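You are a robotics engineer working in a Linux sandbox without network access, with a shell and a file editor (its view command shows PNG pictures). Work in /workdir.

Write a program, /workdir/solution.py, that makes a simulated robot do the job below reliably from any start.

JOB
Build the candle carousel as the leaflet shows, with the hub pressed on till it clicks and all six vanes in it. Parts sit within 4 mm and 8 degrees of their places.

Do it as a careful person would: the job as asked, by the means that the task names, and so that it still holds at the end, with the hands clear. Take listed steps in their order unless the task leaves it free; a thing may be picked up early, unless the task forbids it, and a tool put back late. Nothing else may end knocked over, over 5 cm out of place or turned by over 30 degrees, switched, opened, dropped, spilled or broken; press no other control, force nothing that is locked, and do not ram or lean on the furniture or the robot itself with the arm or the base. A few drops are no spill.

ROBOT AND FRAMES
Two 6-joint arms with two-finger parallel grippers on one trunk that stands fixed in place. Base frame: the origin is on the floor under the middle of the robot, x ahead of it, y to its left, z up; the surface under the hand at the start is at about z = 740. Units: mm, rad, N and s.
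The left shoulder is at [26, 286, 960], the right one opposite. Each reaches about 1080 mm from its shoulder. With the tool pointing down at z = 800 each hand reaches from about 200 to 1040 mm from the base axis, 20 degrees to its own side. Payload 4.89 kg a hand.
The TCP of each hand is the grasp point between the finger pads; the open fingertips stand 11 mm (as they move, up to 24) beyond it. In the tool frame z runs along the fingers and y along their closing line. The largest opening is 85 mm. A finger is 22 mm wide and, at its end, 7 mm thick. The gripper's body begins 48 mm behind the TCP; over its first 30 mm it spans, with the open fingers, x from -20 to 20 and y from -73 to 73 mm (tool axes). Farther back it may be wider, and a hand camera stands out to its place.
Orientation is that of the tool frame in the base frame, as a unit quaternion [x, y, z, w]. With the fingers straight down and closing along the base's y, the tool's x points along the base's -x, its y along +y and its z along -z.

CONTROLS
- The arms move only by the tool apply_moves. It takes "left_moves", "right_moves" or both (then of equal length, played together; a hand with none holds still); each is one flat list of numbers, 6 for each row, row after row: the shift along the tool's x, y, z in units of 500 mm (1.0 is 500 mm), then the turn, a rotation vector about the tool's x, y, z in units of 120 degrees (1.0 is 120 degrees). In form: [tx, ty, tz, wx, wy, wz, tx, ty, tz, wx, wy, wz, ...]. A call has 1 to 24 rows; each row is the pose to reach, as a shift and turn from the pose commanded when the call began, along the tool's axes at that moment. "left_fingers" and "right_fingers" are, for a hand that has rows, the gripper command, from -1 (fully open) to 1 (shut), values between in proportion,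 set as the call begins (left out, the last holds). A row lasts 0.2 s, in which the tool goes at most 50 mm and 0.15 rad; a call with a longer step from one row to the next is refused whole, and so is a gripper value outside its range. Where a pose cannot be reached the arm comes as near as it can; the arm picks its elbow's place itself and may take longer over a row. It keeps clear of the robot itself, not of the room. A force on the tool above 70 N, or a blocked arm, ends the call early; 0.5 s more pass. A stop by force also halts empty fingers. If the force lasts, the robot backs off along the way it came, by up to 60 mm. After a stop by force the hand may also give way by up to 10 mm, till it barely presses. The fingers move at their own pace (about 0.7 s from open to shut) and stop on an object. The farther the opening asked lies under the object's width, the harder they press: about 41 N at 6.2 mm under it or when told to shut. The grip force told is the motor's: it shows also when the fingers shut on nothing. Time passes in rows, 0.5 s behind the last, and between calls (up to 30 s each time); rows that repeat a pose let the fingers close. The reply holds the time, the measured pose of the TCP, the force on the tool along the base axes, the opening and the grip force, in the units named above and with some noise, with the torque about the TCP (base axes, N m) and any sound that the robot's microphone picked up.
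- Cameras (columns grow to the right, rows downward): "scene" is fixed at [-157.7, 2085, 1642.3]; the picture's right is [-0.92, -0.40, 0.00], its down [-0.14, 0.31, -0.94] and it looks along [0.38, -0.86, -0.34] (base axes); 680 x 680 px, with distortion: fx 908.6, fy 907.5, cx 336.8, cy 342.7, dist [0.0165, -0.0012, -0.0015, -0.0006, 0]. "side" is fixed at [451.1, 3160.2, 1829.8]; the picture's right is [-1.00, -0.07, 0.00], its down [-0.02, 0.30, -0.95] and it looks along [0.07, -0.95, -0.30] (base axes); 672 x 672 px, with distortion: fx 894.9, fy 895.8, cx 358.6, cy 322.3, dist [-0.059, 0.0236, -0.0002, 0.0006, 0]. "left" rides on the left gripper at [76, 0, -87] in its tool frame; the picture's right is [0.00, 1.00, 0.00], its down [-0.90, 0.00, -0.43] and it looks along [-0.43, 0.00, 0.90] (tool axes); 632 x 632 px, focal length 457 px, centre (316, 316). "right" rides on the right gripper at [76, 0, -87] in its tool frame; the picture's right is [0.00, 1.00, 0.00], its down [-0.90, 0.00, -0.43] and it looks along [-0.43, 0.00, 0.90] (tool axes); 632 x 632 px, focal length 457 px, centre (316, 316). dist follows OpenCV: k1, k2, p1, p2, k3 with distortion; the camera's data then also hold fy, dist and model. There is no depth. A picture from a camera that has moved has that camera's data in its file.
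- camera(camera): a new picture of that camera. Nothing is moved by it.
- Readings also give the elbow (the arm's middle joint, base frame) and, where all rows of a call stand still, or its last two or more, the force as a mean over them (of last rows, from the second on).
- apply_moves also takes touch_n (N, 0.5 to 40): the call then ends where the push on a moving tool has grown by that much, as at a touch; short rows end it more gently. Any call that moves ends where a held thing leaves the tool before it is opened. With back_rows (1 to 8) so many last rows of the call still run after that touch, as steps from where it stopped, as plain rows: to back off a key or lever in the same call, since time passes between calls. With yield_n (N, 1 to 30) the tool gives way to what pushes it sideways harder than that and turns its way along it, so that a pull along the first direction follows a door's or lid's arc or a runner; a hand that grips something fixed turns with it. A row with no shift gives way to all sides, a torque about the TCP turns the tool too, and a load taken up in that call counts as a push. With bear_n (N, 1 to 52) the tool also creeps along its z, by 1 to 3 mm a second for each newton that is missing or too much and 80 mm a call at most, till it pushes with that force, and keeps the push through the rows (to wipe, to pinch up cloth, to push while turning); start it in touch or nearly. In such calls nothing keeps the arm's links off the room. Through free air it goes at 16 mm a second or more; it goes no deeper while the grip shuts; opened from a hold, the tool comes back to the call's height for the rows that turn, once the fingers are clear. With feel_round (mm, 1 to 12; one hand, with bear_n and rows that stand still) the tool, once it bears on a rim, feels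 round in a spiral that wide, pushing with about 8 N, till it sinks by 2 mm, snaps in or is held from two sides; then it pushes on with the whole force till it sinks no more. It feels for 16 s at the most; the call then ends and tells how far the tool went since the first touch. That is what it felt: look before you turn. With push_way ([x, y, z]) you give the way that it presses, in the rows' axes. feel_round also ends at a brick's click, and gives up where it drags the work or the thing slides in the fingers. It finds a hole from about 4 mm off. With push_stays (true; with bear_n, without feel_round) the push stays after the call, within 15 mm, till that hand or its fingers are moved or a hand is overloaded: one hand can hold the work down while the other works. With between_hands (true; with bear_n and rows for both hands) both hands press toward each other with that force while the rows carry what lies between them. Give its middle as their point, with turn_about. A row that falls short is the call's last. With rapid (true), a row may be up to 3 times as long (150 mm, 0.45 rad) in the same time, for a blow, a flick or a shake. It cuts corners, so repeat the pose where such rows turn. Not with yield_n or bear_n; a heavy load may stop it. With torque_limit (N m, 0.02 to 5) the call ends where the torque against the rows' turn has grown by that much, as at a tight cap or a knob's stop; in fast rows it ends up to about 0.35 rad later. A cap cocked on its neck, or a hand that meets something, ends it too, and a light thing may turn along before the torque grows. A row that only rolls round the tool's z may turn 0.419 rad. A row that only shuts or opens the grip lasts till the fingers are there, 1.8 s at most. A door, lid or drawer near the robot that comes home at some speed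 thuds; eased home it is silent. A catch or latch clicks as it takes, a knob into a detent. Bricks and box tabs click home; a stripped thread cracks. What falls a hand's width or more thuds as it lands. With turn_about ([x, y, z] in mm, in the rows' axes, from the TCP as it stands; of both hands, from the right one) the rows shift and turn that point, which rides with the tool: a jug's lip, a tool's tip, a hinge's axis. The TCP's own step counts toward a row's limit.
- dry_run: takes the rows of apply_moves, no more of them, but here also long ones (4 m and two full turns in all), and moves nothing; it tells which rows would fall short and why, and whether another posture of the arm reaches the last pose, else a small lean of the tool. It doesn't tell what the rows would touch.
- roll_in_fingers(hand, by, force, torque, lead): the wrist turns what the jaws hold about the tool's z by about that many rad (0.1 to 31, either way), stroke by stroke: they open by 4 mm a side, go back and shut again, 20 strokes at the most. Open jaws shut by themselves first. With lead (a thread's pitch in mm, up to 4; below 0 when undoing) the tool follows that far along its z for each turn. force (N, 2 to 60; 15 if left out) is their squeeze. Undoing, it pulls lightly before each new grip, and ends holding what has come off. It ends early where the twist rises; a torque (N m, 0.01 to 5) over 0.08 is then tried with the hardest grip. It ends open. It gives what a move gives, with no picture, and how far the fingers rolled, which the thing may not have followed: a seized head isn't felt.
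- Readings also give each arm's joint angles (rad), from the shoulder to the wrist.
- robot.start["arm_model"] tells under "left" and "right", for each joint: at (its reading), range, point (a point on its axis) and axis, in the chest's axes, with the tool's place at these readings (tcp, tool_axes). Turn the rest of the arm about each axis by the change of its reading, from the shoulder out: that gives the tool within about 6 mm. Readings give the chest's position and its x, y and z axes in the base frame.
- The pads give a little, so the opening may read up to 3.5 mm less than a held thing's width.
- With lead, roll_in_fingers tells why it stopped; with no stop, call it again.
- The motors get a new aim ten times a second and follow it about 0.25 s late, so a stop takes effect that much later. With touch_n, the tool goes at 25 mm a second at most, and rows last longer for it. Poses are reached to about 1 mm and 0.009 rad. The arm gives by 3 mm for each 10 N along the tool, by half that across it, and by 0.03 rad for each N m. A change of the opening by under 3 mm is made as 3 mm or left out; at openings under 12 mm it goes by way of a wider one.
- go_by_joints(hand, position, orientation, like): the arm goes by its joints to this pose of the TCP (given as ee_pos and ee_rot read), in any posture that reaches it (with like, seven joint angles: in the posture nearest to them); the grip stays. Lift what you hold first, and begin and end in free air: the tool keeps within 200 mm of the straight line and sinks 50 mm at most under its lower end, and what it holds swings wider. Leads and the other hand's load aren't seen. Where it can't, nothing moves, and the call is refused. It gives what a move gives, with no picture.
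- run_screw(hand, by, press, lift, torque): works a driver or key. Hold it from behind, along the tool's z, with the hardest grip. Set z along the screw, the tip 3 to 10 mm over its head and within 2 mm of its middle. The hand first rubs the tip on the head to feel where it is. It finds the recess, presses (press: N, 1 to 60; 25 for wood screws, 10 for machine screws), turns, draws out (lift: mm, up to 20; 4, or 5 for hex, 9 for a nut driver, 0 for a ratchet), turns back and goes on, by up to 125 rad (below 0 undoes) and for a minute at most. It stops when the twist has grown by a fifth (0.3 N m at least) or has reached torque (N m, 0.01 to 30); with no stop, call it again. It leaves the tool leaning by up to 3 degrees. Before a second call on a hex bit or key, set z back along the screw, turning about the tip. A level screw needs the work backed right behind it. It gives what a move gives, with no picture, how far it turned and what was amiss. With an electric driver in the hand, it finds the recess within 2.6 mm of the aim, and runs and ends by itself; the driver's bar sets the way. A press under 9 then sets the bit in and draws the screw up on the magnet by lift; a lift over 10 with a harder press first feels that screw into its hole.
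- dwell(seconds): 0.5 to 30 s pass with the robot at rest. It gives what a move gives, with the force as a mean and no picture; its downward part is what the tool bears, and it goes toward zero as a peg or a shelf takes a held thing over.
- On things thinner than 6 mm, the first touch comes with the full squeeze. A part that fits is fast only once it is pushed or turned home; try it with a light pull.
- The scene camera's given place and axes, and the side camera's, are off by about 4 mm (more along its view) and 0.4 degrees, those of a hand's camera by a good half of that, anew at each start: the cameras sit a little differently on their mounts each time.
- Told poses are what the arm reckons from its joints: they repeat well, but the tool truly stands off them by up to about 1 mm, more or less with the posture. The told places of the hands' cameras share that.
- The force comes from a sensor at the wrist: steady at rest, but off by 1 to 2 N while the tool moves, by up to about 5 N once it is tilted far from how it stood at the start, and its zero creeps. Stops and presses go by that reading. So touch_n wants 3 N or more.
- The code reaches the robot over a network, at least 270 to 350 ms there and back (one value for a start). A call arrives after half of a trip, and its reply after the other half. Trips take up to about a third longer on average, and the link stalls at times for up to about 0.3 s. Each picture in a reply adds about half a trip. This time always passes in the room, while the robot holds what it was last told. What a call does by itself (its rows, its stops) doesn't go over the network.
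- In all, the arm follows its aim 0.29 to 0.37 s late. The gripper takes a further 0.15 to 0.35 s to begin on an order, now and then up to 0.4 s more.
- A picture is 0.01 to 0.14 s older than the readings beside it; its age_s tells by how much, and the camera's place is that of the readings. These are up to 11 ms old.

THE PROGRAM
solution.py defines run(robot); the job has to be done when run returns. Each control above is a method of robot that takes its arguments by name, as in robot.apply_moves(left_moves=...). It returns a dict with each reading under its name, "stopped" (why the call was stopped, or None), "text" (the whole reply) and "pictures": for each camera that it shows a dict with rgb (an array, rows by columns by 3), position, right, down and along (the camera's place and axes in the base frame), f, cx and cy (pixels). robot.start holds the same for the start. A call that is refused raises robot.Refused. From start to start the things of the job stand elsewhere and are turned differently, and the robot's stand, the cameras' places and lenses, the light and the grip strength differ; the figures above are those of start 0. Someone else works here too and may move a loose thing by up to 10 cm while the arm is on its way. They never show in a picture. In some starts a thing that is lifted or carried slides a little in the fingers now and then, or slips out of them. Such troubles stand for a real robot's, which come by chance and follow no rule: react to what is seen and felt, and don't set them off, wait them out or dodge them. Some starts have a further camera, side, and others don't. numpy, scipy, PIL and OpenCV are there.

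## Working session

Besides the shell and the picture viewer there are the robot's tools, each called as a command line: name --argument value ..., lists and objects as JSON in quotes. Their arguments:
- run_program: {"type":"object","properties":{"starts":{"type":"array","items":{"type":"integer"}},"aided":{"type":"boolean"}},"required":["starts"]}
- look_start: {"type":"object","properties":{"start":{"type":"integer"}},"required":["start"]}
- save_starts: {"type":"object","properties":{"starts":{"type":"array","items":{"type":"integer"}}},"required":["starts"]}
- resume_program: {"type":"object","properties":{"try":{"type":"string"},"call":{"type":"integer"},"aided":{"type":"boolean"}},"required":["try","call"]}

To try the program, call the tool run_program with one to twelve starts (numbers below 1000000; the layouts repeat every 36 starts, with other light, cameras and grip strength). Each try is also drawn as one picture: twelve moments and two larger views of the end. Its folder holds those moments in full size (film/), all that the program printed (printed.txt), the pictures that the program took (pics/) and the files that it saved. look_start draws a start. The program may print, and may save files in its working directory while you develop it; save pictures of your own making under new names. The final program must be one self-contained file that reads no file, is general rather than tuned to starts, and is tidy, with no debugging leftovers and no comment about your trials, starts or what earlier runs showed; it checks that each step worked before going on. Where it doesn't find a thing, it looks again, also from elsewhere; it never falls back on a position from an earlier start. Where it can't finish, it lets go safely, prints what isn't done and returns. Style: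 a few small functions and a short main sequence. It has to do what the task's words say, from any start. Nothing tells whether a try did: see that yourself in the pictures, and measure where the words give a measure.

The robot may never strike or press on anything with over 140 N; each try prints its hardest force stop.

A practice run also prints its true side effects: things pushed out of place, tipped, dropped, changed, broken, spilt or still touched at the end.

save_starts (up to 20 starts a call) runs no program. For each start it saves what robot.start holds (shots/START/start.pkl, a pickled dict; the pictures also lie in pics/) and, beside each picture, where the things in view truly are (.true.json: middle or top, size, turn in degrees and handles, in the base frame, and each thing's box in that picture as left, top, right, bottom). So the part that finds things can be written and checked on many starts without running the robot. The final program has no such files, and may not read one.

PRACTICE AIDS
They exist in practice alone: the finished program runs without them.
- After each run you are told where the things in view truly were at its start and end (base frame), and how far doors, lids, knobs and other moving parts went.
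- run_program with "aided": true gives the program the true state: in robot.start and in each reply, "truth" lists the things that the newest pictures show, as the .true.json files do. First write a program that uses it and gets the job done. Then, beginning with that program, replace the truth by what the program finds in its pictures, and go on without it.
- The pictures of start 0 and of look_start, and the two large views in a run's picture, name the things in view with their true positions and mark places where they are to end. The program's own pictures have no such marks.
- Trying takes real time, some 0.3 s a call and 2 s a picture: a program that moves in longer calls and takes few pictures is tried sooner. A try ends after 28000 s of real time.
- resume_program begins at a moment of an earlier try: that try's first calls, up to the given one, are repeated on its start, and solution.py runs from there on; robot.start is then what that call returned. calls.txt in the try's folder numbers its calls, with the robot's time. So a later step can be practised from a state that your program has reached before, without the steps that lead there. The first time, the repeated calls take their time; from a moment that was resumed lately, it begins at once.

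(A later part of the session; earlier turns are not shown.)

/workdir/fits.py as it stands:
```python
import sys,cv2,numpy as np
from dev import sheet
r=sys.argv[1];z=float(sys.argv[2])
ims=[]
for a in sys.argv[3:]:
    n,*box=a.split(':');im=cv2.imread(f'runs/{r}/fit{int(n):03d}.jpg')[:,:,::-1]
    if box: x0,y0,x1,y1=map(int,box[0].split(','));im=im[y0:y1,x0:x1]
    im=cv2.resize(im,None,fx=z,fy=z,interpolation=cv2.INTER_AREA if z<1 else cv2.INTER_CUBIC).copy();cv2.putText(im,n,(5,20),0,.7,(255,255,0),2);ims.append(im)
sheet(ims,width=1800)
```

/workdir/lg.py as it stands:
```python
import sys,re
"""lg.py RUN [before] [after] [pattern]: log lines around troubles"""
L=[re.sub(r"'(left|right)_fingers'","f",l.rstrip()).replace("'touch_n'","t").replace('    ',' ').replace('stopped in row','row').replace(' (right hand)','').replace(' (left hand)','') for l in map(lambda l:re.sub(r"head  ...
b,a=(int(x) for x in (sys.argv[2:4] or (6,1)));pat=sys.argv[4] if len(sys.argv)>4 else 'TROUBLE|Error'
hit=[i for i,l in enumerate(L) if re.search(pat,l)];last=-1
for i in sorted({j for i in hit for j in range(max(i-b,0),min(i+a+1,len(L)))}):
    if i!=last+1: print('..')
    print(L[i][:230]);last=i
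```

```bash
cd /workdir && python3 fits.py 016_start12 0.9 147 148 226; grep -E 'plan vane.*cost|found' runs/016_start12/log.txt | cut -c1-220
```

```text
[19 24s] found 24 done 0 [] ['block'] (0.5 0.8 0.1 -3.9 3.5 -2.6) (-2.2 -0.9 -1.3 -3.5 -2.5 -2.4)
[261 512s] plan vane (566.6 457.9 746.5 -80.6 -4.6 71.8) 1.7s left w8 (0 -22 -12 -180 -81 90) cost 6.0; right w12 (18 0 31 180 0 180) cost 1.9;
[298 585s] found 25 done 14 [('block', '(568 -201 740 0 0 -2)', np.float64(0.8))] [] (0.5 0.8 0.1 -3.9 3.5 -2.6) (-2.2 -0.9 -1.3 -3.5 -2.5 -2.4)
[298 585s] plan vane (781.8 173.6 745.8 -81.2 -5.2 90.2) 1.1s left w8 (0 -24 -12 -180 -81 90) cost 5.6; right w12 (18 0 31 180 0 180) cost 1.9;
[327 655s] plan vane (563.7 -7.3 746.2 -80.5 -5.0 -87.8) 2.3s left w8 (-0 -24 -12 180 81 -90) cost 5.9; right w12 (18 0 31 180 0 180) cost 2.2;
[358 731s] plan vane (554.0 139.5 762.1 -4.5 -0.9 -1.8) 0.3s left w12 (18 0 31 180 0 180) cost 2.5; left w12 (18 0 31 180 0 180) cost 3.2;
[386 784s] plan vane (557.8 277.2 762.1 -5.2 -0.6 -1.4) 0.2s left w12 (18 0 31 180 0 180) cost 2.7; left w12 (18 0 31 180 0 180) cost 4.4;
[412 828s] plan vane (559.0 323.4 762.1 -4.9 -0.7 -1.5) 0.1s left w12 (18 0 31 180 0 180) cost 2.5; left w12 (18 0 31 180 0 180) cost 4.4;
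[458 922s] found 25 done 19 [] [] (0.5 0.8 0.1 -3.9 3.5 -2.6) (-2.2 -0.9 -1.3 -3.5 -2.5 -2.4)
[458 922s] plan vane (789.1 243.2 746.6 -81.5 -5.2 179.6) 1.0s left w27 (-7 -23 -1 -90 0 0) cost 1.1; right w12 (23 0 25 180 -15 180) cost 6.7;
[496 998s] found 25 done 19 [] [] (0.5 0.8 0.1 -3.9 3.5 -2.6) (-2.2 -0.9 -1.3 -3.5 -2.5 -2.4)
[496 998s] plan vane (788.5 242.4 746.5 -81.4 -4.6 -179.9) 1.0s left w27 (-7 -23 -1 -90 0 0) cost 1.1; right w12 (23 0 25 180 -15 180) cost 6.7;
[534 1076s] found 25 done 19 [] [] (0.5 0.8 0.1 -3.9 3.5 -2.6) (-2.2 -0.9 -1.3 -3.5 -2.5 -2.4)
[534 1076s] plan vane (788.6 242.3 746.9 -81.2 -4.9 -179.9) 0.8s left w27 (-7 -23 -1 -90 0 0) cost 1.1; right w12 (23 0 25 180 -15 180) cost 6.7;
[572 1152s] found 25 done 19 [] [] (0.5 0.8 0.1 -3.9 3.5 -2.6) (-2.2 -0.9 -1.3 -3.5 -2.5 -2.4)
[572 1152s] plan vane (788.9 244.1 746.5 -81.2 -5.0 179.9) 1.2s left w27 (-7 -23 -1 -90 0 0) cost 1.1; right w12 (23 0 25 180 -15 180) cost 6.7;
```

View /workdir/v/m.png

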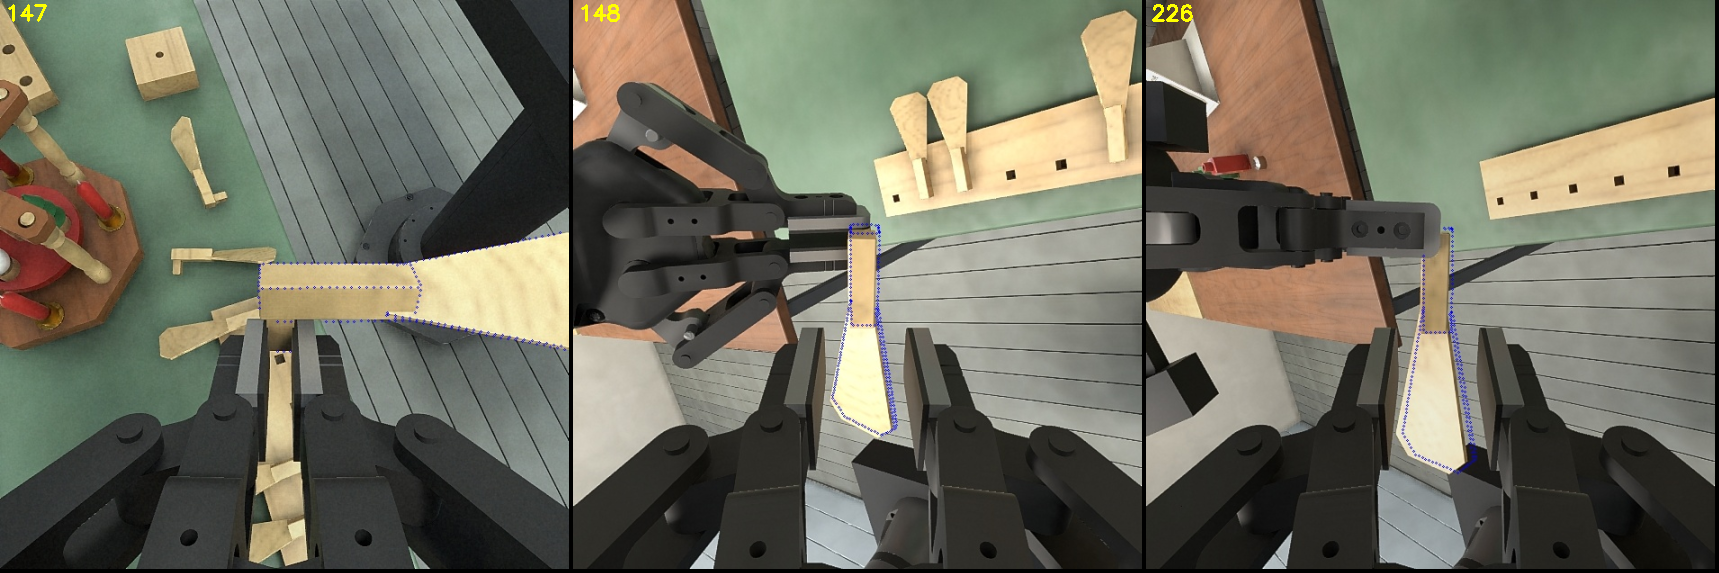

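```bash
cd /workdir && python3 lg.py 016_start20 16 3 | grep -v 'mv lr\| err ' | cut -c1-230 | head -120
```

```text
..
[48 113s]   fit#13 snowman 0.65  d (0.1 0.3 0.5 -0.1 0.2 1.5) at (891.1 -163.8 739.7 -0.1 0.2 2.5)
[49 117s] mv r 3 {t: 5} (890.8 -163.0 805.1) F(0.6 0.1 0.1) gap 32.8
[50 119s] mv r 1 {f: 1.0} (890.7 -163.0 805.0) F(0.2 0.2 0.3) gap 18.3
[51 121s] mv r 4  (890.9 -162.9 864.7) F(0.3 0.1 -0.6) gap 18.3
[52 121s]   fit#14 snowman 0.51  d (-0.5 0.1 -0.3 0.6 0.6 -0.1) at (891.0 -163.6 800.0 -0.6 0.8 2.6)
[53 128s] mv r 24  (749.4 -9.2 1132.5) F(0.3 0.2 -0.4) gap 18.3
[54 130s] mv r 7  (814.5 15.6 879.1) F(0.4 0.3 0.2) gap 18.3
[55 130s]   fit#15 snowman 0.26 LOW d (0.5 -0.0 -0.8 0.2 -0.3 -0.1) at (814.4 14.8 814.7 -0.2 0.1 94.5)
[55 130s]   fit#16 turntable 0.80  d (0.3 0.2 0.2 -0.1 0.1 0.1) at (807.2 -18.5 754.7 0.1 0.0 -160.8)
[56 133s] mv r 1 {t: 5} (814.4 17.7 861.8) F(0.2 0.5 0.5) gap 18.3
[57 133s] TROUBLE the snowman does not show in the fingers
[57 133s]   fit#17 snowman 0.25 LOW d (0.0 0.0 -0.0 -0.0 0.0 -0.0) at (814.3 16.9 797.1 -0.2 0.2 94.0)
[58 133s] TROUBLE the snowman does not show in the fingers
[58 133s]   fit#18 snowman 0.22 LOW d (-0.0 0.0 0.0 0.0 -0.0 -0.0) at (814.3 16.9 797.0 -0.2 0.2 94.0)
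[59 142s] mv r 24  (599.6 -460.2 1063.6) F(0.6 0.7 -0.2) gap 18.3
[60 144s] mv r 5  (600.4 -460.1 843.5) F(0.5 0.1 0.5) gap 18.3
..
[366 688s]   fit#186 vane 0.74  d (0.5 0.1 -0.7 -0.3 2.6 0.0) at (799.8 -37.3 931.8 -0.1 2.2 -113.8)
[366 688s] == install ('vane',)
[366 688s] plan vane (616.5 43.9 746.1 -80.0 -4.7 -111.0) 0.1s NONE
[366 688s] plan vane (616.5 43.9 746.1 -80.0 -4.7 -111.0) 2.4s right w27 (-11 -21 2 -99 -2 -10) cost 2.4; left w12 (23 0 28 180 -15 180) cost 4.0;
[367 697s] mv r 24 {f: 0.04} (634.8 50.3 914.5) F(1.0 0.9 -0.6) gap 40.9
[368 700s] mv r 6 {f: 0.04} (619.2 56.0 825.9) F(0.6 0.9 0.4) gap 40.9
[369 700s]   fit#187 vane 0.76  d (0.4 0.1 0.5 0.3 1.8 0.2) at (616.6 44.1 746.3 -81.8 -5.1 -110.6)
[370 703s] mv r 3 {t: 5} (620.2 57.0 766.5) F(0.7 1.2 0.2) gap 40.9
[371 705s] mv r 1 {f: 1.0} (621.0 58.2 771.2) F(0.9 1.2 0.2) gap 11.9 STOP row 1: the force on the tool passed its limit at 70 N (the readings are from after the stop); the commanded pose is now the measured one
[372 707s] dwell   {'seconds': 1}
[373 708s] mv r 1 {f: 0.04} (621.0 58.3 771.1) F(0.7 0.8 -0.1) gap 40.9
[374 710s] mv r 2  (621.5 58.1 831.7) F(1.2 1.7 -0.5) gap 40.9
[374 710s] TROUBLE the fingers did not shut on the vane
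..
[538 1000s] mv l 6  (838.7 -12.7 1000.3) F(1.5 -0.7 -1.1) gap 12.5
[539 1000s]   fit#264 vane 0.43  d (-0.0 0.0 -0.0 0.0 -0.0 -0.0) at (826.4 -15.9 971.5 0.1 -0.1 6.5)
[539 1000s]   fit#265 hub 0.06 LOW d (0.0 0.0 0.0 -0.0 0.0 -0.0) at (806.6 -18.1 914.5 0.1 -0.0 -53.6)
[540 1002s] mv l 1 {t: 5} (838.9 -13.2 998.2) F(1.6 -0.9 -0.2) gap 12.5 STOP row 1: touch
[541 1003s] mv l 1  (839.0 -12.9 999.6) F(1.7 -0.7 -1.7) gap 12.5
[542 1003s]   fit#266 vane 0.42  d (0.0 0.0 0.0 0.1 0.1 -0.1) at (826.5 -16.0 971.2 0.0 -0.0 6.5)
[543 1006s] mv l 6  (839.0 -12.3 1000.1) F(1.7 -0.8 -1.5) gap 12.5
[544 1006s]   fit#267 vane 0.39  d (0.1 -0.0 -0.1 0.1 0.1 0.0) at (826.0 -15.3 972.1 -0.2 0.2 6.0)
[544 1006s]   fit#268 hub 0.07 LOW d (0.0 0.0 0.0 0.0 0.0 0.0) at (806.6 -18.1 914.5 0.1 -0.0 -53.6)
[545 1008s] mv l 1 {t: 5} (839.1 -12.5 998.4) F(1.6 -0.7 -0.9) gap 12.5 STOP row 1: touch
[546 1010s] mv l 1  (838.9 -12.3 999.6) F(1.6 -0.6 -1.8) gap 12.5
[547 1010s]   fit#269 vane 0.41  d (0.0 0.0 0.0 -0.1 0.0 0.0) at (826.5 -15.6 971.3 -0.1 0.1 5.9)
[547 1010s] TROUBLE the vane did not go into its place
[548 1010s]   fit#270 vane 0.42  d (0.0 -0.0 0.0 -0.2 -0.1 0.0) at (826.5 -15.5 971.4 0.1 -0.0 6.0)
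[549 1015s] mv l 16  (765.4 239.4 811.7) F(-1.6 -2.4 -0.5) gap 12.5
[550 1017s] mv l 1 {t: 4} (765.6 239.9 792.0) F(-1.0 -2.1 0.2) gap 12.5 STOP row 1: touch
[551 1019s] mv l 1 {f: 0.38} (765.5 239.9 791.9) F(-1.1 -2.4 -0.2) gap 26.7
[552 1020s] mv l 2  (765.5 239.7 852.5) F(-1.5 -2.5 -0.2) gap 26.7
[571 1044s] found 24 done 18 [('tray', '(746 94 740 0 0 -8)', np.float64(0.19))] ['candle'] (1.0 -0.9 0.0 1.4 -0.3 1.5) (2.7 -2.3 -2.0 -2.7 -2.7 2.8)
[571 1044s] == install ('candle',)
[571 1044s] TROUBLE no way was found to fetch a candle
[590 1073s] found 23 done 17 [('tray', '(765 94 740 0 0 0)', np.float64(0.22))] ['candle', 'snowman'] (1.0 -0.9 0.0 1.4 -0.3 1.5) (2.7 -2.3 -2.0 -2.7 -2.7 2.8)
[590 1073s] == install ('snowman', 'tree')
[590 1073s] TROUBLE no way was found to fetch a tree
```

View /workdir/runs/016_start20/film.png

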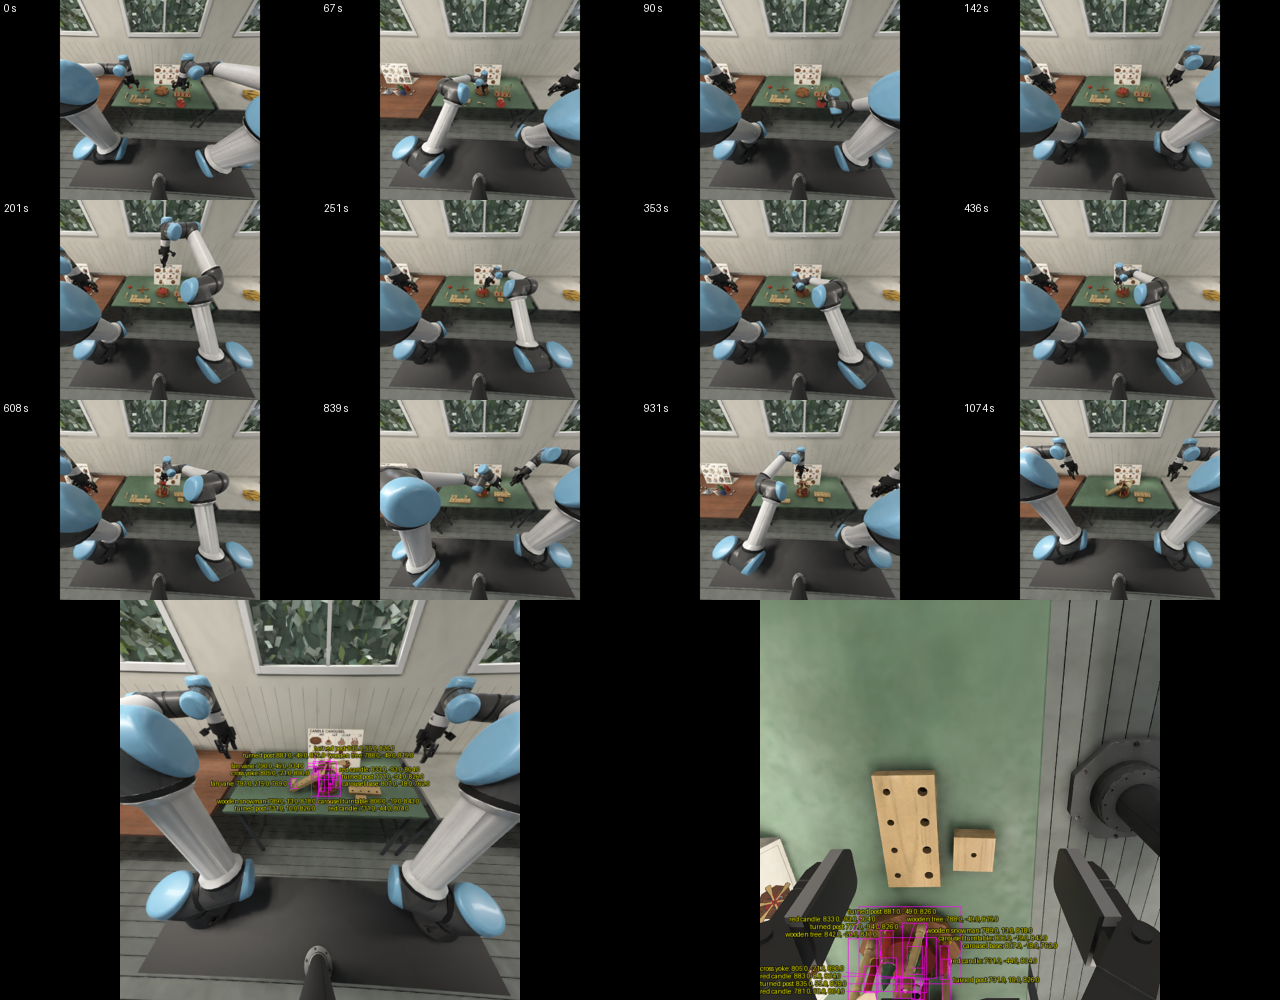

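```bash
cd /workdir && grep -E '^\[(4[3-9][0-9]|50[0-4]) ' runs/016_start20/log.txt | grep -v ' err \|hub 0.[4-9]' | sed 's/stopped in row/row/; s/left_fingers/f/; s/right_fingers/f/; s/   */ /g' | cut -c1-170 | tail -62
```

```text
[450 855s] fit#212 vane 0.55 d (0.0 0.0 0.0 -0.6 -0.1 0.2) at (558.5 -199.6 1039.5 -39.7 0.3 -159.9)
[451 861s] mv r 22 (828.9 -48.5 999.4) F(0.7 0.7 -0.3) gap 11.9 
[452 861s] fit#213 vane 0.66 d (-0.6 0.1 1.8 0.5 1.3 -0.2) at (818.7 -35.4 969.0 -0.7 1.4 -54.0)
[453 863s] mv r 1 {'touch_n': 5} (828.7 -46.7 984.6) F(0.8 0.6 -0.7) gap 11.9 
[454 863s] fit#215 vane 0.67 d (-0.0 0.0 -0.0 0.2 0.1 0.0) at (819.2 -34.0 954.6 -0.1 0.2 -53.6)
[455 865s] mv r 1 {'touch_n': 5} (828.7 -47.0 980.3) F(1.0 0.6 -0.1) gap 11.9 
[456 865s] fit#217 vane 0.67 d (-0.0 -0.0 -0.0 0.0 0.1 0.0) at (819.6 -34.4 950.0 -0.4 -0.1 -54.1)
[457 868s] mv r 9 {'touch_n': 5} (829.1 -47.1 961.5) F(1.1 0.6 3.1) gap 11.9 
[458 870s] mv r 1 {'f': 0.39} (829.1 -47.2 959.2) F(1.1 0.9 -0.3) gap 26.1 
[459 871s] mv r 2 (829.1 -47.1 1019.3) F(0.7 0.5 -0.4) gap 26.1 
[460 871s] fit#220 vane 0.64 d (0.6 0.3 -0.9 0.6 2.3 0.0) at (820.1 -34.6 931.5 0.4 2.1 -53.8)
[460 871s] == install ('vane',)
[460 871s] plan vane (619.9 210.1 762.6 -5.1 -0.5 0.0) 0.3s left w12 (18 0 31 180 0 180) cost 2.7; left w12 (18 0 31 180 0 180) cost 6.3;
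[461 878s] mv r 24 (417.4 -557.8 1099.2) F(1.3 0.8 -0.8) gap 26.1 
[462 879s] mv r 2 (420.7 -559.6 1100.2) F(0.6 0.9 -0.7) gap 26.1 
[463 884s] mv l 18 {'f': 0.39} (637.2 213.2 853.7) F(-0.1 0.0 0.5) gap 26.1 
[464 884s] fit#221 vane 0.66 d (0.3 0.4 -0.3 0.7 -0.3 -0.0) at (620.1 210.7 762.1 -4.4 -0.8 -0.0)
[465 888s] mv l 3 {'touch_n': 5} (637.3 214.3 793.5) F(-0.1 -0.3 0.4) gap 26.1 
[466 889s] mv l 1 {'f': 1.0} (637.4 214.3 793.6) F(-0.5 -0.6 0.6) gap 11.9 
[467 891s] mv l 3 (637.5 214.3 853.3) F(-0.6 0.1 0.1) gap 11.9 
[468 891s] fit#222 vane 0.57 d (0.1 0.3 0.1 -1.1 0.1 -0.0) at (620.1 211.8 822.2 -3.4 -0.7 -0.2)
[469 897s] mv l 24 (764.6 32.8 1045.3) F(-0.2 0.3 0.1) gap 11.9 
[470 900s] mv l 8 (770.1 -22.3 1003.1) F(0.1 -0.2 0.3) gap 11.9 
[471 900s] fit#223 vane 0.65 d (0.0 -0.1 0.0 -0.3 -0.1 0.1) at (787.4 -21.4 971.1 0.6 -0.1 -173.6)
[472 902s] mv l 1 {'touch_n': 5} (770.1 -21.4 986.3) F(-0.2 0.5 0.5) gap 11.9 
[473 902s] fit#225 vane 0.65 d (-0.1 -0.1 -0.0 -0.2 0.1 0.0) at (786.8 -20.9 954.3 0.3 0.3 -174.1)
[474 904s] mv l 1 {'touch_n': 5} (769.9 -21.7 981.4) F(-0.2 -0.2 0.6) gap 11.9 
[475 904s] fit#227 vane 0.64 d (0.1 -0.2 0.1 0.0 0.5 0.7) at (786.9 -20.5 950.0 0.3 0.3 -174.3)
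[476 907s] mv l 9 {'touch_n': 5} (770.0 -22.4 963.4) F(-0.2 0.0 0.6) gap 11.9 STOP row 9 (left hand): touch
[477 909s] mv l 1 {'f': 0.39} (770.0 -22.3 963.4) F(0.2 0.0 0.6) gap 26.1 
[478 910s] mv l 2 (770.0 -22.3 1022.4) F(0.0 -0.1 0.1) gap 26.1 
[479 910s] fit#230 vane 0.76 d (0.6 0.3 -0.9 0.1 2.0 -0.2) at (786.1 -21.4 931.6 0.1 2.0 -173.9)
[479 910s] == install ('vane',)
[479 910s] plan vane (619.7 348.3 762.5 -5.1 -0.3 -0.1) 0.2s left w12 (18 0 31 180 0 180) cost 2.6; left w12 (18 0 31 180 0 180) cost 8.4;
[480 917s] mv l 24 {'f': 0.39} (653.9 342.1 861.6) F(-0.2 -0.2 0.4) gap 26.1 
[481 918s] mv l 4 {'f': 0.39} (637.5 351.3 853.7) F(-0.2 -0.4 -0.1) gap 26.1 
[482 918s] fit#231 vane 0.71 d (0.5 1.2 -0.4 1.5 -0.4 -0.3) at (620.3 349.8 761.8 -3.6 -0.8 -0.3)
[483 922s] mv l 3 {'touch_n': 5} (637.7 352.2 793.7) F(0.1 -0.2 0.6) gap 26.1 
[484 924s] mv l 1 {'f': 1.0} (637.7 352.2 793.8) F(-0.1 -0.3 0.6) gap 11.9 
[485 925s] mv l 3 (637.8 352.2 853.6) F(-0.4 -0.1 -0.3) gap 11.9 
[486 925s] fit#232 vane 0.63 d (0.1 0.4 0.1 -0.8 0.1 -0.0) at (620.0 349.7 822.2 -3.2 -0.7 -0.2)
[487 931s] mv l 20 (823.0 16.3 1001.0) F(0.3 -0.1 0.2) gap 11.9 
[488 931s] fit#233 vane 0.58 d (0.1 0.1 0.1 0.3 0.2 0.3) at (815.1 -1.0 969.8 -0.1 0.3 66.3)
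[489 933s] mv l 1 {'touch_n': 5} (822.1 17.7 984.9) F(0.2 0.2 0.3) gap 11.9 
[490 933s] fit#235 vane 0.66 d (-0.1 -0.0 -0.1 -0.1 -0.1 -0.2) at (814.3 0.8 953.9 -0.1 -0.6 66.0)
[491 935s] mv l 1 {'touch_n': 5} (822.8 17.0 980.9) F(0.1 0.0 0.5) gap 11.9 
[492 935s] fit#237 vane 0.65 d (-0.1 0.1 -0.1 0.1 -0.1 -0.2) at (815.1 0.2 949.8 0.1 0.3 66.7)
[493 938s] mv l 9 {'touch_n': 5} (822.5 17.7 963.4) F(0.0 -0.2 0.9) gap 11.9 STOP row 9 (left hand): touch
[494 940s] mv l 1 {'f': 0.39} (822.5 17.7 963.4) F(0.0 -0.3 0.5) gap 26.1 
[495 941s] mv l 2 (821.9 17.6 1022.7) F(-0.1 -0.2 -0.2) gap 26.1 
[496 941s] fit#240 vane 0.71 d (0.8 0.0 -0.7 0.5 2.6 -0.3) at (814.9 0.9 931.8 0.5 2.6 66.1)
[496 941s] == install ('vane',)
[496 941s] plan vane (619.7 394.4 762.8 -5.1 -0.2 -0.1) 0.2s left w12 (11 0 31 180 15 180) cost 6.2; left w12 (11 0 31 180 15 180) cost 7.0;
[497 946s] mv l 17 {'f': 0.39} (632.5 398.5 853.6) F(0.9 -0.8 0.5) gap 26.1 
[498 946s] fit#241 vane 0.64 d (1.0 1.0 -0.5 0.7 -0.7 0.1) at (620.7 395.4 761.6 -4.4 -1.0 -0.1)
[499 950s] mv l 3 {'touch_n': 5} (631.6 398.7 791.5) F(1.3 -0.5 0.6) gap 26.1 
[500 951s] mv l 1 {'f': 1.0} (631.7 398.7 791.7) F(1.3 -0.1 0.7) gap 11.9 
[501 953s] mv l 3 (631.2 399.1 852.2) F(1.2 -0.4 -1.9) gap 11.9 
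[502 953s] fit#242 vane 0.44 d (0.1 0.2 0.1 -1.0 0.3 0.2) at (620.3 396.6 821.9 -3.0 -0.6 -0.0)
[503 958s] mv l 20 (835.9 -13.7 1004.8) F(1.7 -0.5 -1.0) gap 12.5 
[504 958s] fit#243 vane 0.36 d (-0.1 -0.3 -0.6 -0.7 1.0 0.6) at (824.6 -15.9 975.3 0.2 0.8 6.1)
[504 958s] fit#244 hub 0.04 LOW d (0.0 0.0 0.0 0.0 0.0 -0.0) at (806.6 -18.1 914.5 0.1 -0.0 -53.6)
```

```bash
cd /workdir && grep -E '^\[(39[0-9]|40[0-9]) ' runs/016_start20/log.txt | grep -v ' err \|mv lr' | sed 's/stopped in row/row/; s/left_fingers/f/; s/right_fingers/f/; s/   */ /g' | cut -c1-190 | head -14; grep -h -A8 -E 'plan vane.*s (left|right) w(27|8) ' runs/01[56]*/log.txt | grep -E "plan vane.*w(27|8) |: 1.0\}" | sed 's/   */ /g; s/.*plan vane//; s/cost.*//; s/.*fingers.: 1.0}//' | cut -c1-110 | paste - - | cut -c1-170; python3 fits.py 016_start20 2 187:180,130,450,420 242:130,30,500,420
```

```text
[393 734s] found 25 done 15 [] [] (1.0 -0.9 0.0 1.4 -0.3 1.5) (2.7 -2.3 -2.0 -2.7 -2.7 2.8)
[393 734s] == install ('vane',)
[393 734s] plan vane (610.6 45.4 746.6 -81.1 -4.9 -110.5) 0.1s NONE
[393 734s] plan vane (610.6 45.4 746.6 -81.1 -4.9 -110.5) 2.5s right w27 (-7 -23 -1 -90 0 0) cost 1.7; left w12 (24 0 31 180 -15 180) cost 2.9;
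[394 743s] mv l 14 (420.2 560.0 1099.8) F(0.3 0.3 0.0) gap 85.3 
[395 748s] mv r 20 {'f': 0.04} (608.6 55.6 829.6) F(0.4 0.6 0.0) gap 40.9 
[396 748s] fit#188 vane 0.76 d (0.4 -0.4 -0.4 0.3 0.4 0.2) at (610.8 45.1 746.4 -81.6 -4.8 -110.2)
[397 752s] mv r 3 {'touch_n': 5} (609.0 55.4 768.1) F(0.6 0.6 0.0) gap 40.9 
[398 754s] mv r 1 {'f': 1.0} (609.1 55.3 768.3) F(1.0 0.7 0.2) gap 26.7 
[399 755s] mv r 4 (609.2 56.1 828.2) F(0.5 0.4 -0.9) gap 26.7 
[400 755s] fit#189 vane 0.65 d (-0.2 -0.3 -0.0 0.3 -0.6 0.1) at (611.2 45.8 806.4 -81.2 -3.9 -110.1)
[401 761s] mv r 21 (547.1 -13.8 1054.0) F(0.7 -0.5 -0.8) gap 26.7 
[402 761s] fit#190 vane 0.65 d (0.1 0.2 0.0 0.7 -1.2 -0.2) at (559.5 0.5 1040.0 -45.8 -9.9 -8.4)
[403 767s] mv l 19 {'f': 0.39} (595.7 56.1 1101.8) F(-3.5 -1.4 0.0) gap 26.4 
 (548.2 175.8 746.1 -80.5 -4.8 -42.1) 2.0s left w27 (-11 -21 2 99 2 170) 	 (539.6 182.7 767.2) F(0.3 -0.5 1.9) gap 27.3 
 (611.9 -29.0 746.3 -81.0 -4.7 133.2) 2.0s right w8 (0 -22 -12 -180 -81 90) 	 (624.7 -19.9 766.8) F(0.3 0.1 0.5) gap 8.1 
 (545.7 598.6 747.1 -80.5 -4.9 -5.9) 1.4s left w27 (-7 -23 -1 90 0 180) 	 (537.4 594.3 768.2) F(0.3 -0.1 0.7) gap 26.7 
 (814.0 543.9 746.6 -80.0 -4.9 -35.8) 1.4s left w27 (-11 -21 2 99 2 170) 	 (803.9 550.7 766.4) F(1.2 2.1 2.3) gap 27.5 
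 (566.6 457.9 746.5 -80.6 -4.6 71.8) 1.7s left w8 (0 -22 -12 -180 -81 90) 	 (580.5 449.3 765.6) F(0.5 -0.3 1.1) gap 8.1 
 (781.8 173.6 745.8 -81.2 -5.2 90.2) 1.1s left w8 (0 -24 -12 -180 -81 90) 	 (796.4 170.3 767.2) F(0.6 -0.4 0.9) gap 8.1 
 (563.7 -7.3 746.2 -80.5 -5.0 -87.8) 2.3s left w8 (-0 -24 -12 180 81 -90) 	 (789.1 243.2 746.6 -81.5 -5.2 179.6) 1.0s left w27 (-7 -23 -1 -90 0 0) 
 (797.6 246.2 768.1) F(0.6 1.2 1.1) gap 27.2 	 (788.5 242.4 746.5 -81.4 -4.6 -179.9) 1.0s left w27 (-7 -23 -1 -90 0 0) 
 (796.7 244.8 768.6) F(0.9 1.1 1.5) gap 27.2 	 (788.6 242.3 746.9 -81.2 -4.9 -179.9) 0.8s left w27 (-7 -23 -1 -90 0 0) 
 (797.6 245.5 768.6) F(0.6 1.4 1.1) gap 27.2 	 (788.9 244.1 746.5 -81.2 -5.0 179.9) 1.2s left w27 (-7 -23 -1 -90 0 0) 
 (797.3 247.4 768.2) F(0.5 1.1 1.2) gap 27.2 	 (680.5 491.2 746.7 -81.1 -4.7 -1.5) 2.2s left w27 (-7 -23 -1 90 0 180) 
 (616.5 43.9 746.1 -80.0 -4.7 -111.0) 2.4s right w27 (-11 -21 2 -99 -2 -10) 	 (621.0 58.2 771.2) F(0.9 1.2 0.2) gap 11.9 STOP stopped in row 1 (right hand): the force on 
 (610.6 45.4 746.6 -81.1 -4.9 -110.5) 2.5s right w27 (-7 -23 -1 -90 0 0) 	 (609.1 55.3 768.3) F(1.0 0.7 0.2) gap 26.7 
 (573.5 279.5 746.8 -81.2 -4.9 -105.8) 1.8s left w8 (-0 -22 -12 180 81 -90) 	 (560.3 286.6 765.6) F(-0.3 0.0 0.6) gap 8.1 
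 (535.6 352.1 746.8 -79.7 -5.0 -106.0) 1.1s left w8 (-0 -24 -12 180 81 -90) 	 (520.7 358.3 768.1) F(0.0 0.9 0.5) gap 8.1 
 (607.6 -39.1 746.5 -80.0 -5.0 93.1) 3.0s left w8 (0 -24 -12 -180 -81 90) 	
```

View /workdir/v/m.png

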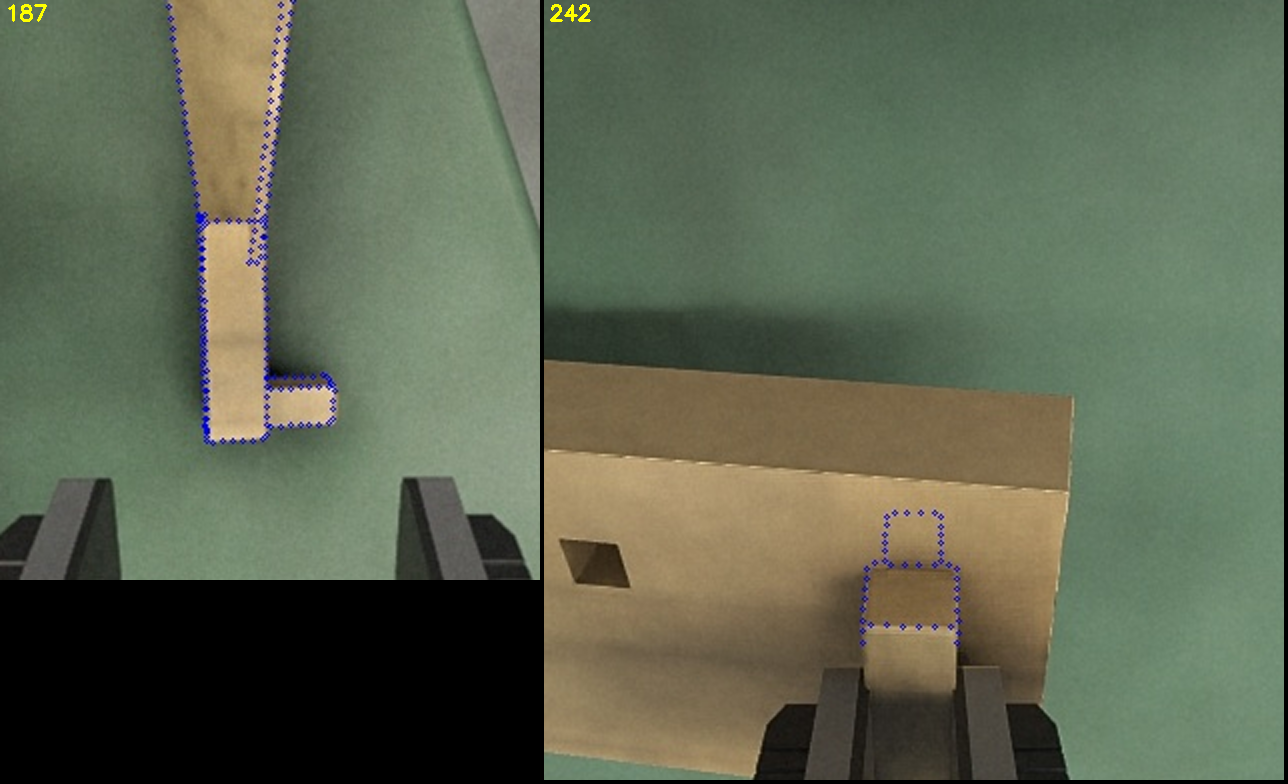

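```bash
cd /workdir && grep -E 'fit#.* snowman' runs/016_start*/log.txt | sed 's/   */ /g; s/runs.016_start//; s/.log.txt//' | cut -c1-120; python3 fits.py 016_start20 2 14:190,170,440,470 15:190,170,440,470 17:190,170,440,470
```

```text
10:[79 170s] fit#18 snowman 0.63 d (-0.3 0.4 0.4 0.0 0.7 0.4) at (811.4 -356.7 741.0 0.1 0.7 -3.8)
10:[83 178s] fit#19 snowman 0.44 d (0.5 -0.2 0.2 0.0 0.0 0.0) at (811.5 -356.9 801.1 0.3 0.6 -4.2)
10:[85 184s] fit#20 snowman 0.33 d (0.3 -0.2 -0.4 -0.1 -0.3 0.2) at (873.4 75.8 813.4 0.2 0.0 53.7)
10:[87 186s] fit#22 snowman 0.51 d (-0.1 0.2 -0.0 0.1 -0.1 -0.2) at (875.6 75.8 798.1 -0.1 -0.0 53.2)
10:[89 188s] fit#24 snowman 0.40 d (0.5 0.0 -1.0 -0.0 -1.1 -0.1) at (874.7 75.3 793.1 -0.2 -1.2 53.3)
10:[93 194s] fit#27 snowman 0.30 d (-0.3 -0.1 1.3 -0.1 -0.8 -1.9) at (875.5 75.5 785.4 -0.1 -0.7 50.2)
12:[41 104s] fit#11 snowman 0.64 d (0.3 -0.8 0.9 0.5 0.6 -0.8) at (904.8 -43.3 740.1 0.4 0.6 -1.8)
12:[45 112s] fit#12 snowman 0.55 d (-0.4 -0.3 -0.2 -0.4 0.5 0.2) at (904.9 -43.1 800.6 1.1 0.9 -1.8)
12:[47 117s] fit#13 snowman 0.62 d (0.0 0.0 -0.0 0.1 0.1 0.0) at (768.3 22.0 814.1 -0.2 0.1 -60.2)
12:[49 120s] fit#15 snowman 0.59 d (0.0 0.0 -0.0 0.0 -0.0 0.1) at (767.9 21.0 797.8 0.2 -0.1 -60.3)
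12:[51 122s] fit#17 snowman 0.60 d (0.0 0.0 -0.0 0.0 0.0 0.0) at (767.9 21.2 792.3 0.2 -0.0 -60.4)
12:[55 128s] fit#20 snowman 0.58 d (-0.4 -0.2 1.6 0.2 0.2 -0.6) at (767.8 21.8 785.3 0.3 0.2 -61.2)
20:[48 113s] fit#13 snowman 0.65 d (0.1 0.3 0.5 -0.1 0.2 1.5) at (891.1 -163.8 739.7 -0.1 0.2 2.5)
20:[52 121s] fit#14 snowman 0.51 d (-0.5 0.1 -0.3 0.6 0.6 -0.1) at (891.0 -163.6 800.0 -0.6 0.8 2.6)
20:[55 130s] fit#15 snowman 0.26 LOW d (0.5 -0.0 -0.8 0.2 -0.3 -0.1) at (814.4 14.8 814.7 -0.2 0.1 94.5)
20:[57 133s] fit#17 snowman 0.25 LOW d (0.0 0.0 -0.0 -0.0 0.0 -0.0) at (814.3 16.9 797.1 -0.2 0.2 94.0)
20:[58 133s] fit#18 snowman 0.22 LOW d (-0.0 0.0 0.0 0.0 -0.0 -0.0) at (814.3 16.9 797.0 -0.2 0.2 94.0)
20:[85 187s] fit#19 snowman 0.57 d (0.1 0.5 -0.3 0.2 0.2 2.2) at (601.3 -461.0 739.8 0.1 0.3 -13.7)
20:[89 194s] fit#20 snowman 0.56 d (-0.2 0.2 -0.1 -0.4 0.8 -0.2) at (601.2 -460.9 800.1 0.4 1.0 -13.6)
20:[92 203s] fit#21 snowman 0.31 d (0.4 0.1 -0.7 -0.2 -0.3 -0.0) at (815.1 16.3 815.1 -0.3 -0.3 64.6)
20:[94 206s] fit#23 snowman 0.27 LOW d (0.4 -0.1 -0.5 0.0 -0.2 -0.0) at (814.0 17.1 798.1 -0.2 -0.5 64.1)
20:[96 208s] fit#25 snowman 0.29 LOW d (0.0 -0.0 -0.1 -0.0 -0.0 0.0) at (813.5 17.2 793.0 0.2 -0.3 64.1)
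20:[100 214s] fit#28 snowman 0.47 d (-0.2 0.4 0.9 0.7 0.3 0.2) at (814.0 17.2 784.2 0.5 0.1 64.2)
34:[155 331s] fit#31 snowman 0.62 d (-1.2 0.7 0.4 -0.2 0.8 1.3) at (672.5 -494.9 742.2 -0.2 -0.1 1.7)
34:[159 338s] fit#32 snowman 0.64 d (-0.0 0.7 -0.0 0.7 0.3 -0.3) at (672.1 -494.5 802.5 -0.8 0.3 1.8)
34:[161 345s] fit#33 snowman 0.60 d (0.0 0.0 0.0 -0.0 -0.0 -0.1) at (736.9 -71.4 813.0 -0.1 0.3 30.2)
34:[163 347s] fit#35 snowman 0.59 d (-0.0 -0.0 -0.0 -0.1 0.0 -0.2) at (737.5 -70.8 797.8 -0.0 -0.3 32.1)
34:[165 349s] fit#37 snowman 0.57 d (-0.0 -0.0 -0.0 -0.1 0.0 -0.2) at (737.3 -71.1 794.0 -0.4 0.0 32.3)
34:[168 354s] fit#39 snowman 0.60 d (0.0 0.0 0.0 -0.0 0.1 -0.1) at (738.1 -71.6 814.9 -0.1 0.4 32.4)
34:[170 358s] fit#40 snowman 0.58 d (0.0 0.0 0.0 -0.0 -0.1 -0.1) at (737.1 -69.8 815.3 -0.0 -0.3 31.9)
34:[172 360s] fit#42 snowman 0.60 d (-0.0 -0.0 -0.0 -0.0 0.1 -0.1) at (738.2 -71.3 798.0 -0.4 0.1 32.0)
34:[174 362s] fit#44 snowman 0.55 d (0.0 -0.0 0.0 -0.0 -0.1 -0.1) at (738.6 -70.1 793.1 -0.1 -0.3 32.1)
34:[177 366s] fit#46 snowman 0.59 d (-0.0 0.0 -0.0 -0.1 0.1 -0.1) at (738.0 -70.3 815.2 0.1 -0.2 32.2)
34:[179 371s] fit#47 snowman 0.58 d (-0.0 0.0 -0.0 -0.0 0.0 -0.1) at (737.1 -71.7 815.3 -0.4 0.0 31.8)
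34:[181 373s] fit#49 snowman 0.59 d (0.0 -0.0 0.0 -0.0 0.0 -0.1) at (737.4 -71.8 798.3 -0.4 0.1 32.4)
34:[183 375s] fit#51 snowman 0.54 d (0.0 -0.0 -0.0 -0.0 0.0 -0.1) at (736.0 -71.1 793.4 0.1 -0.2 32.0)
34:[187 381s] fit#54 snowman 0.50 d (-0.4 -0.2 1.5 -0.1 -0.0 1.0) at (737.4 -71.5 786.0 -0.2 0.0 33.4)
```

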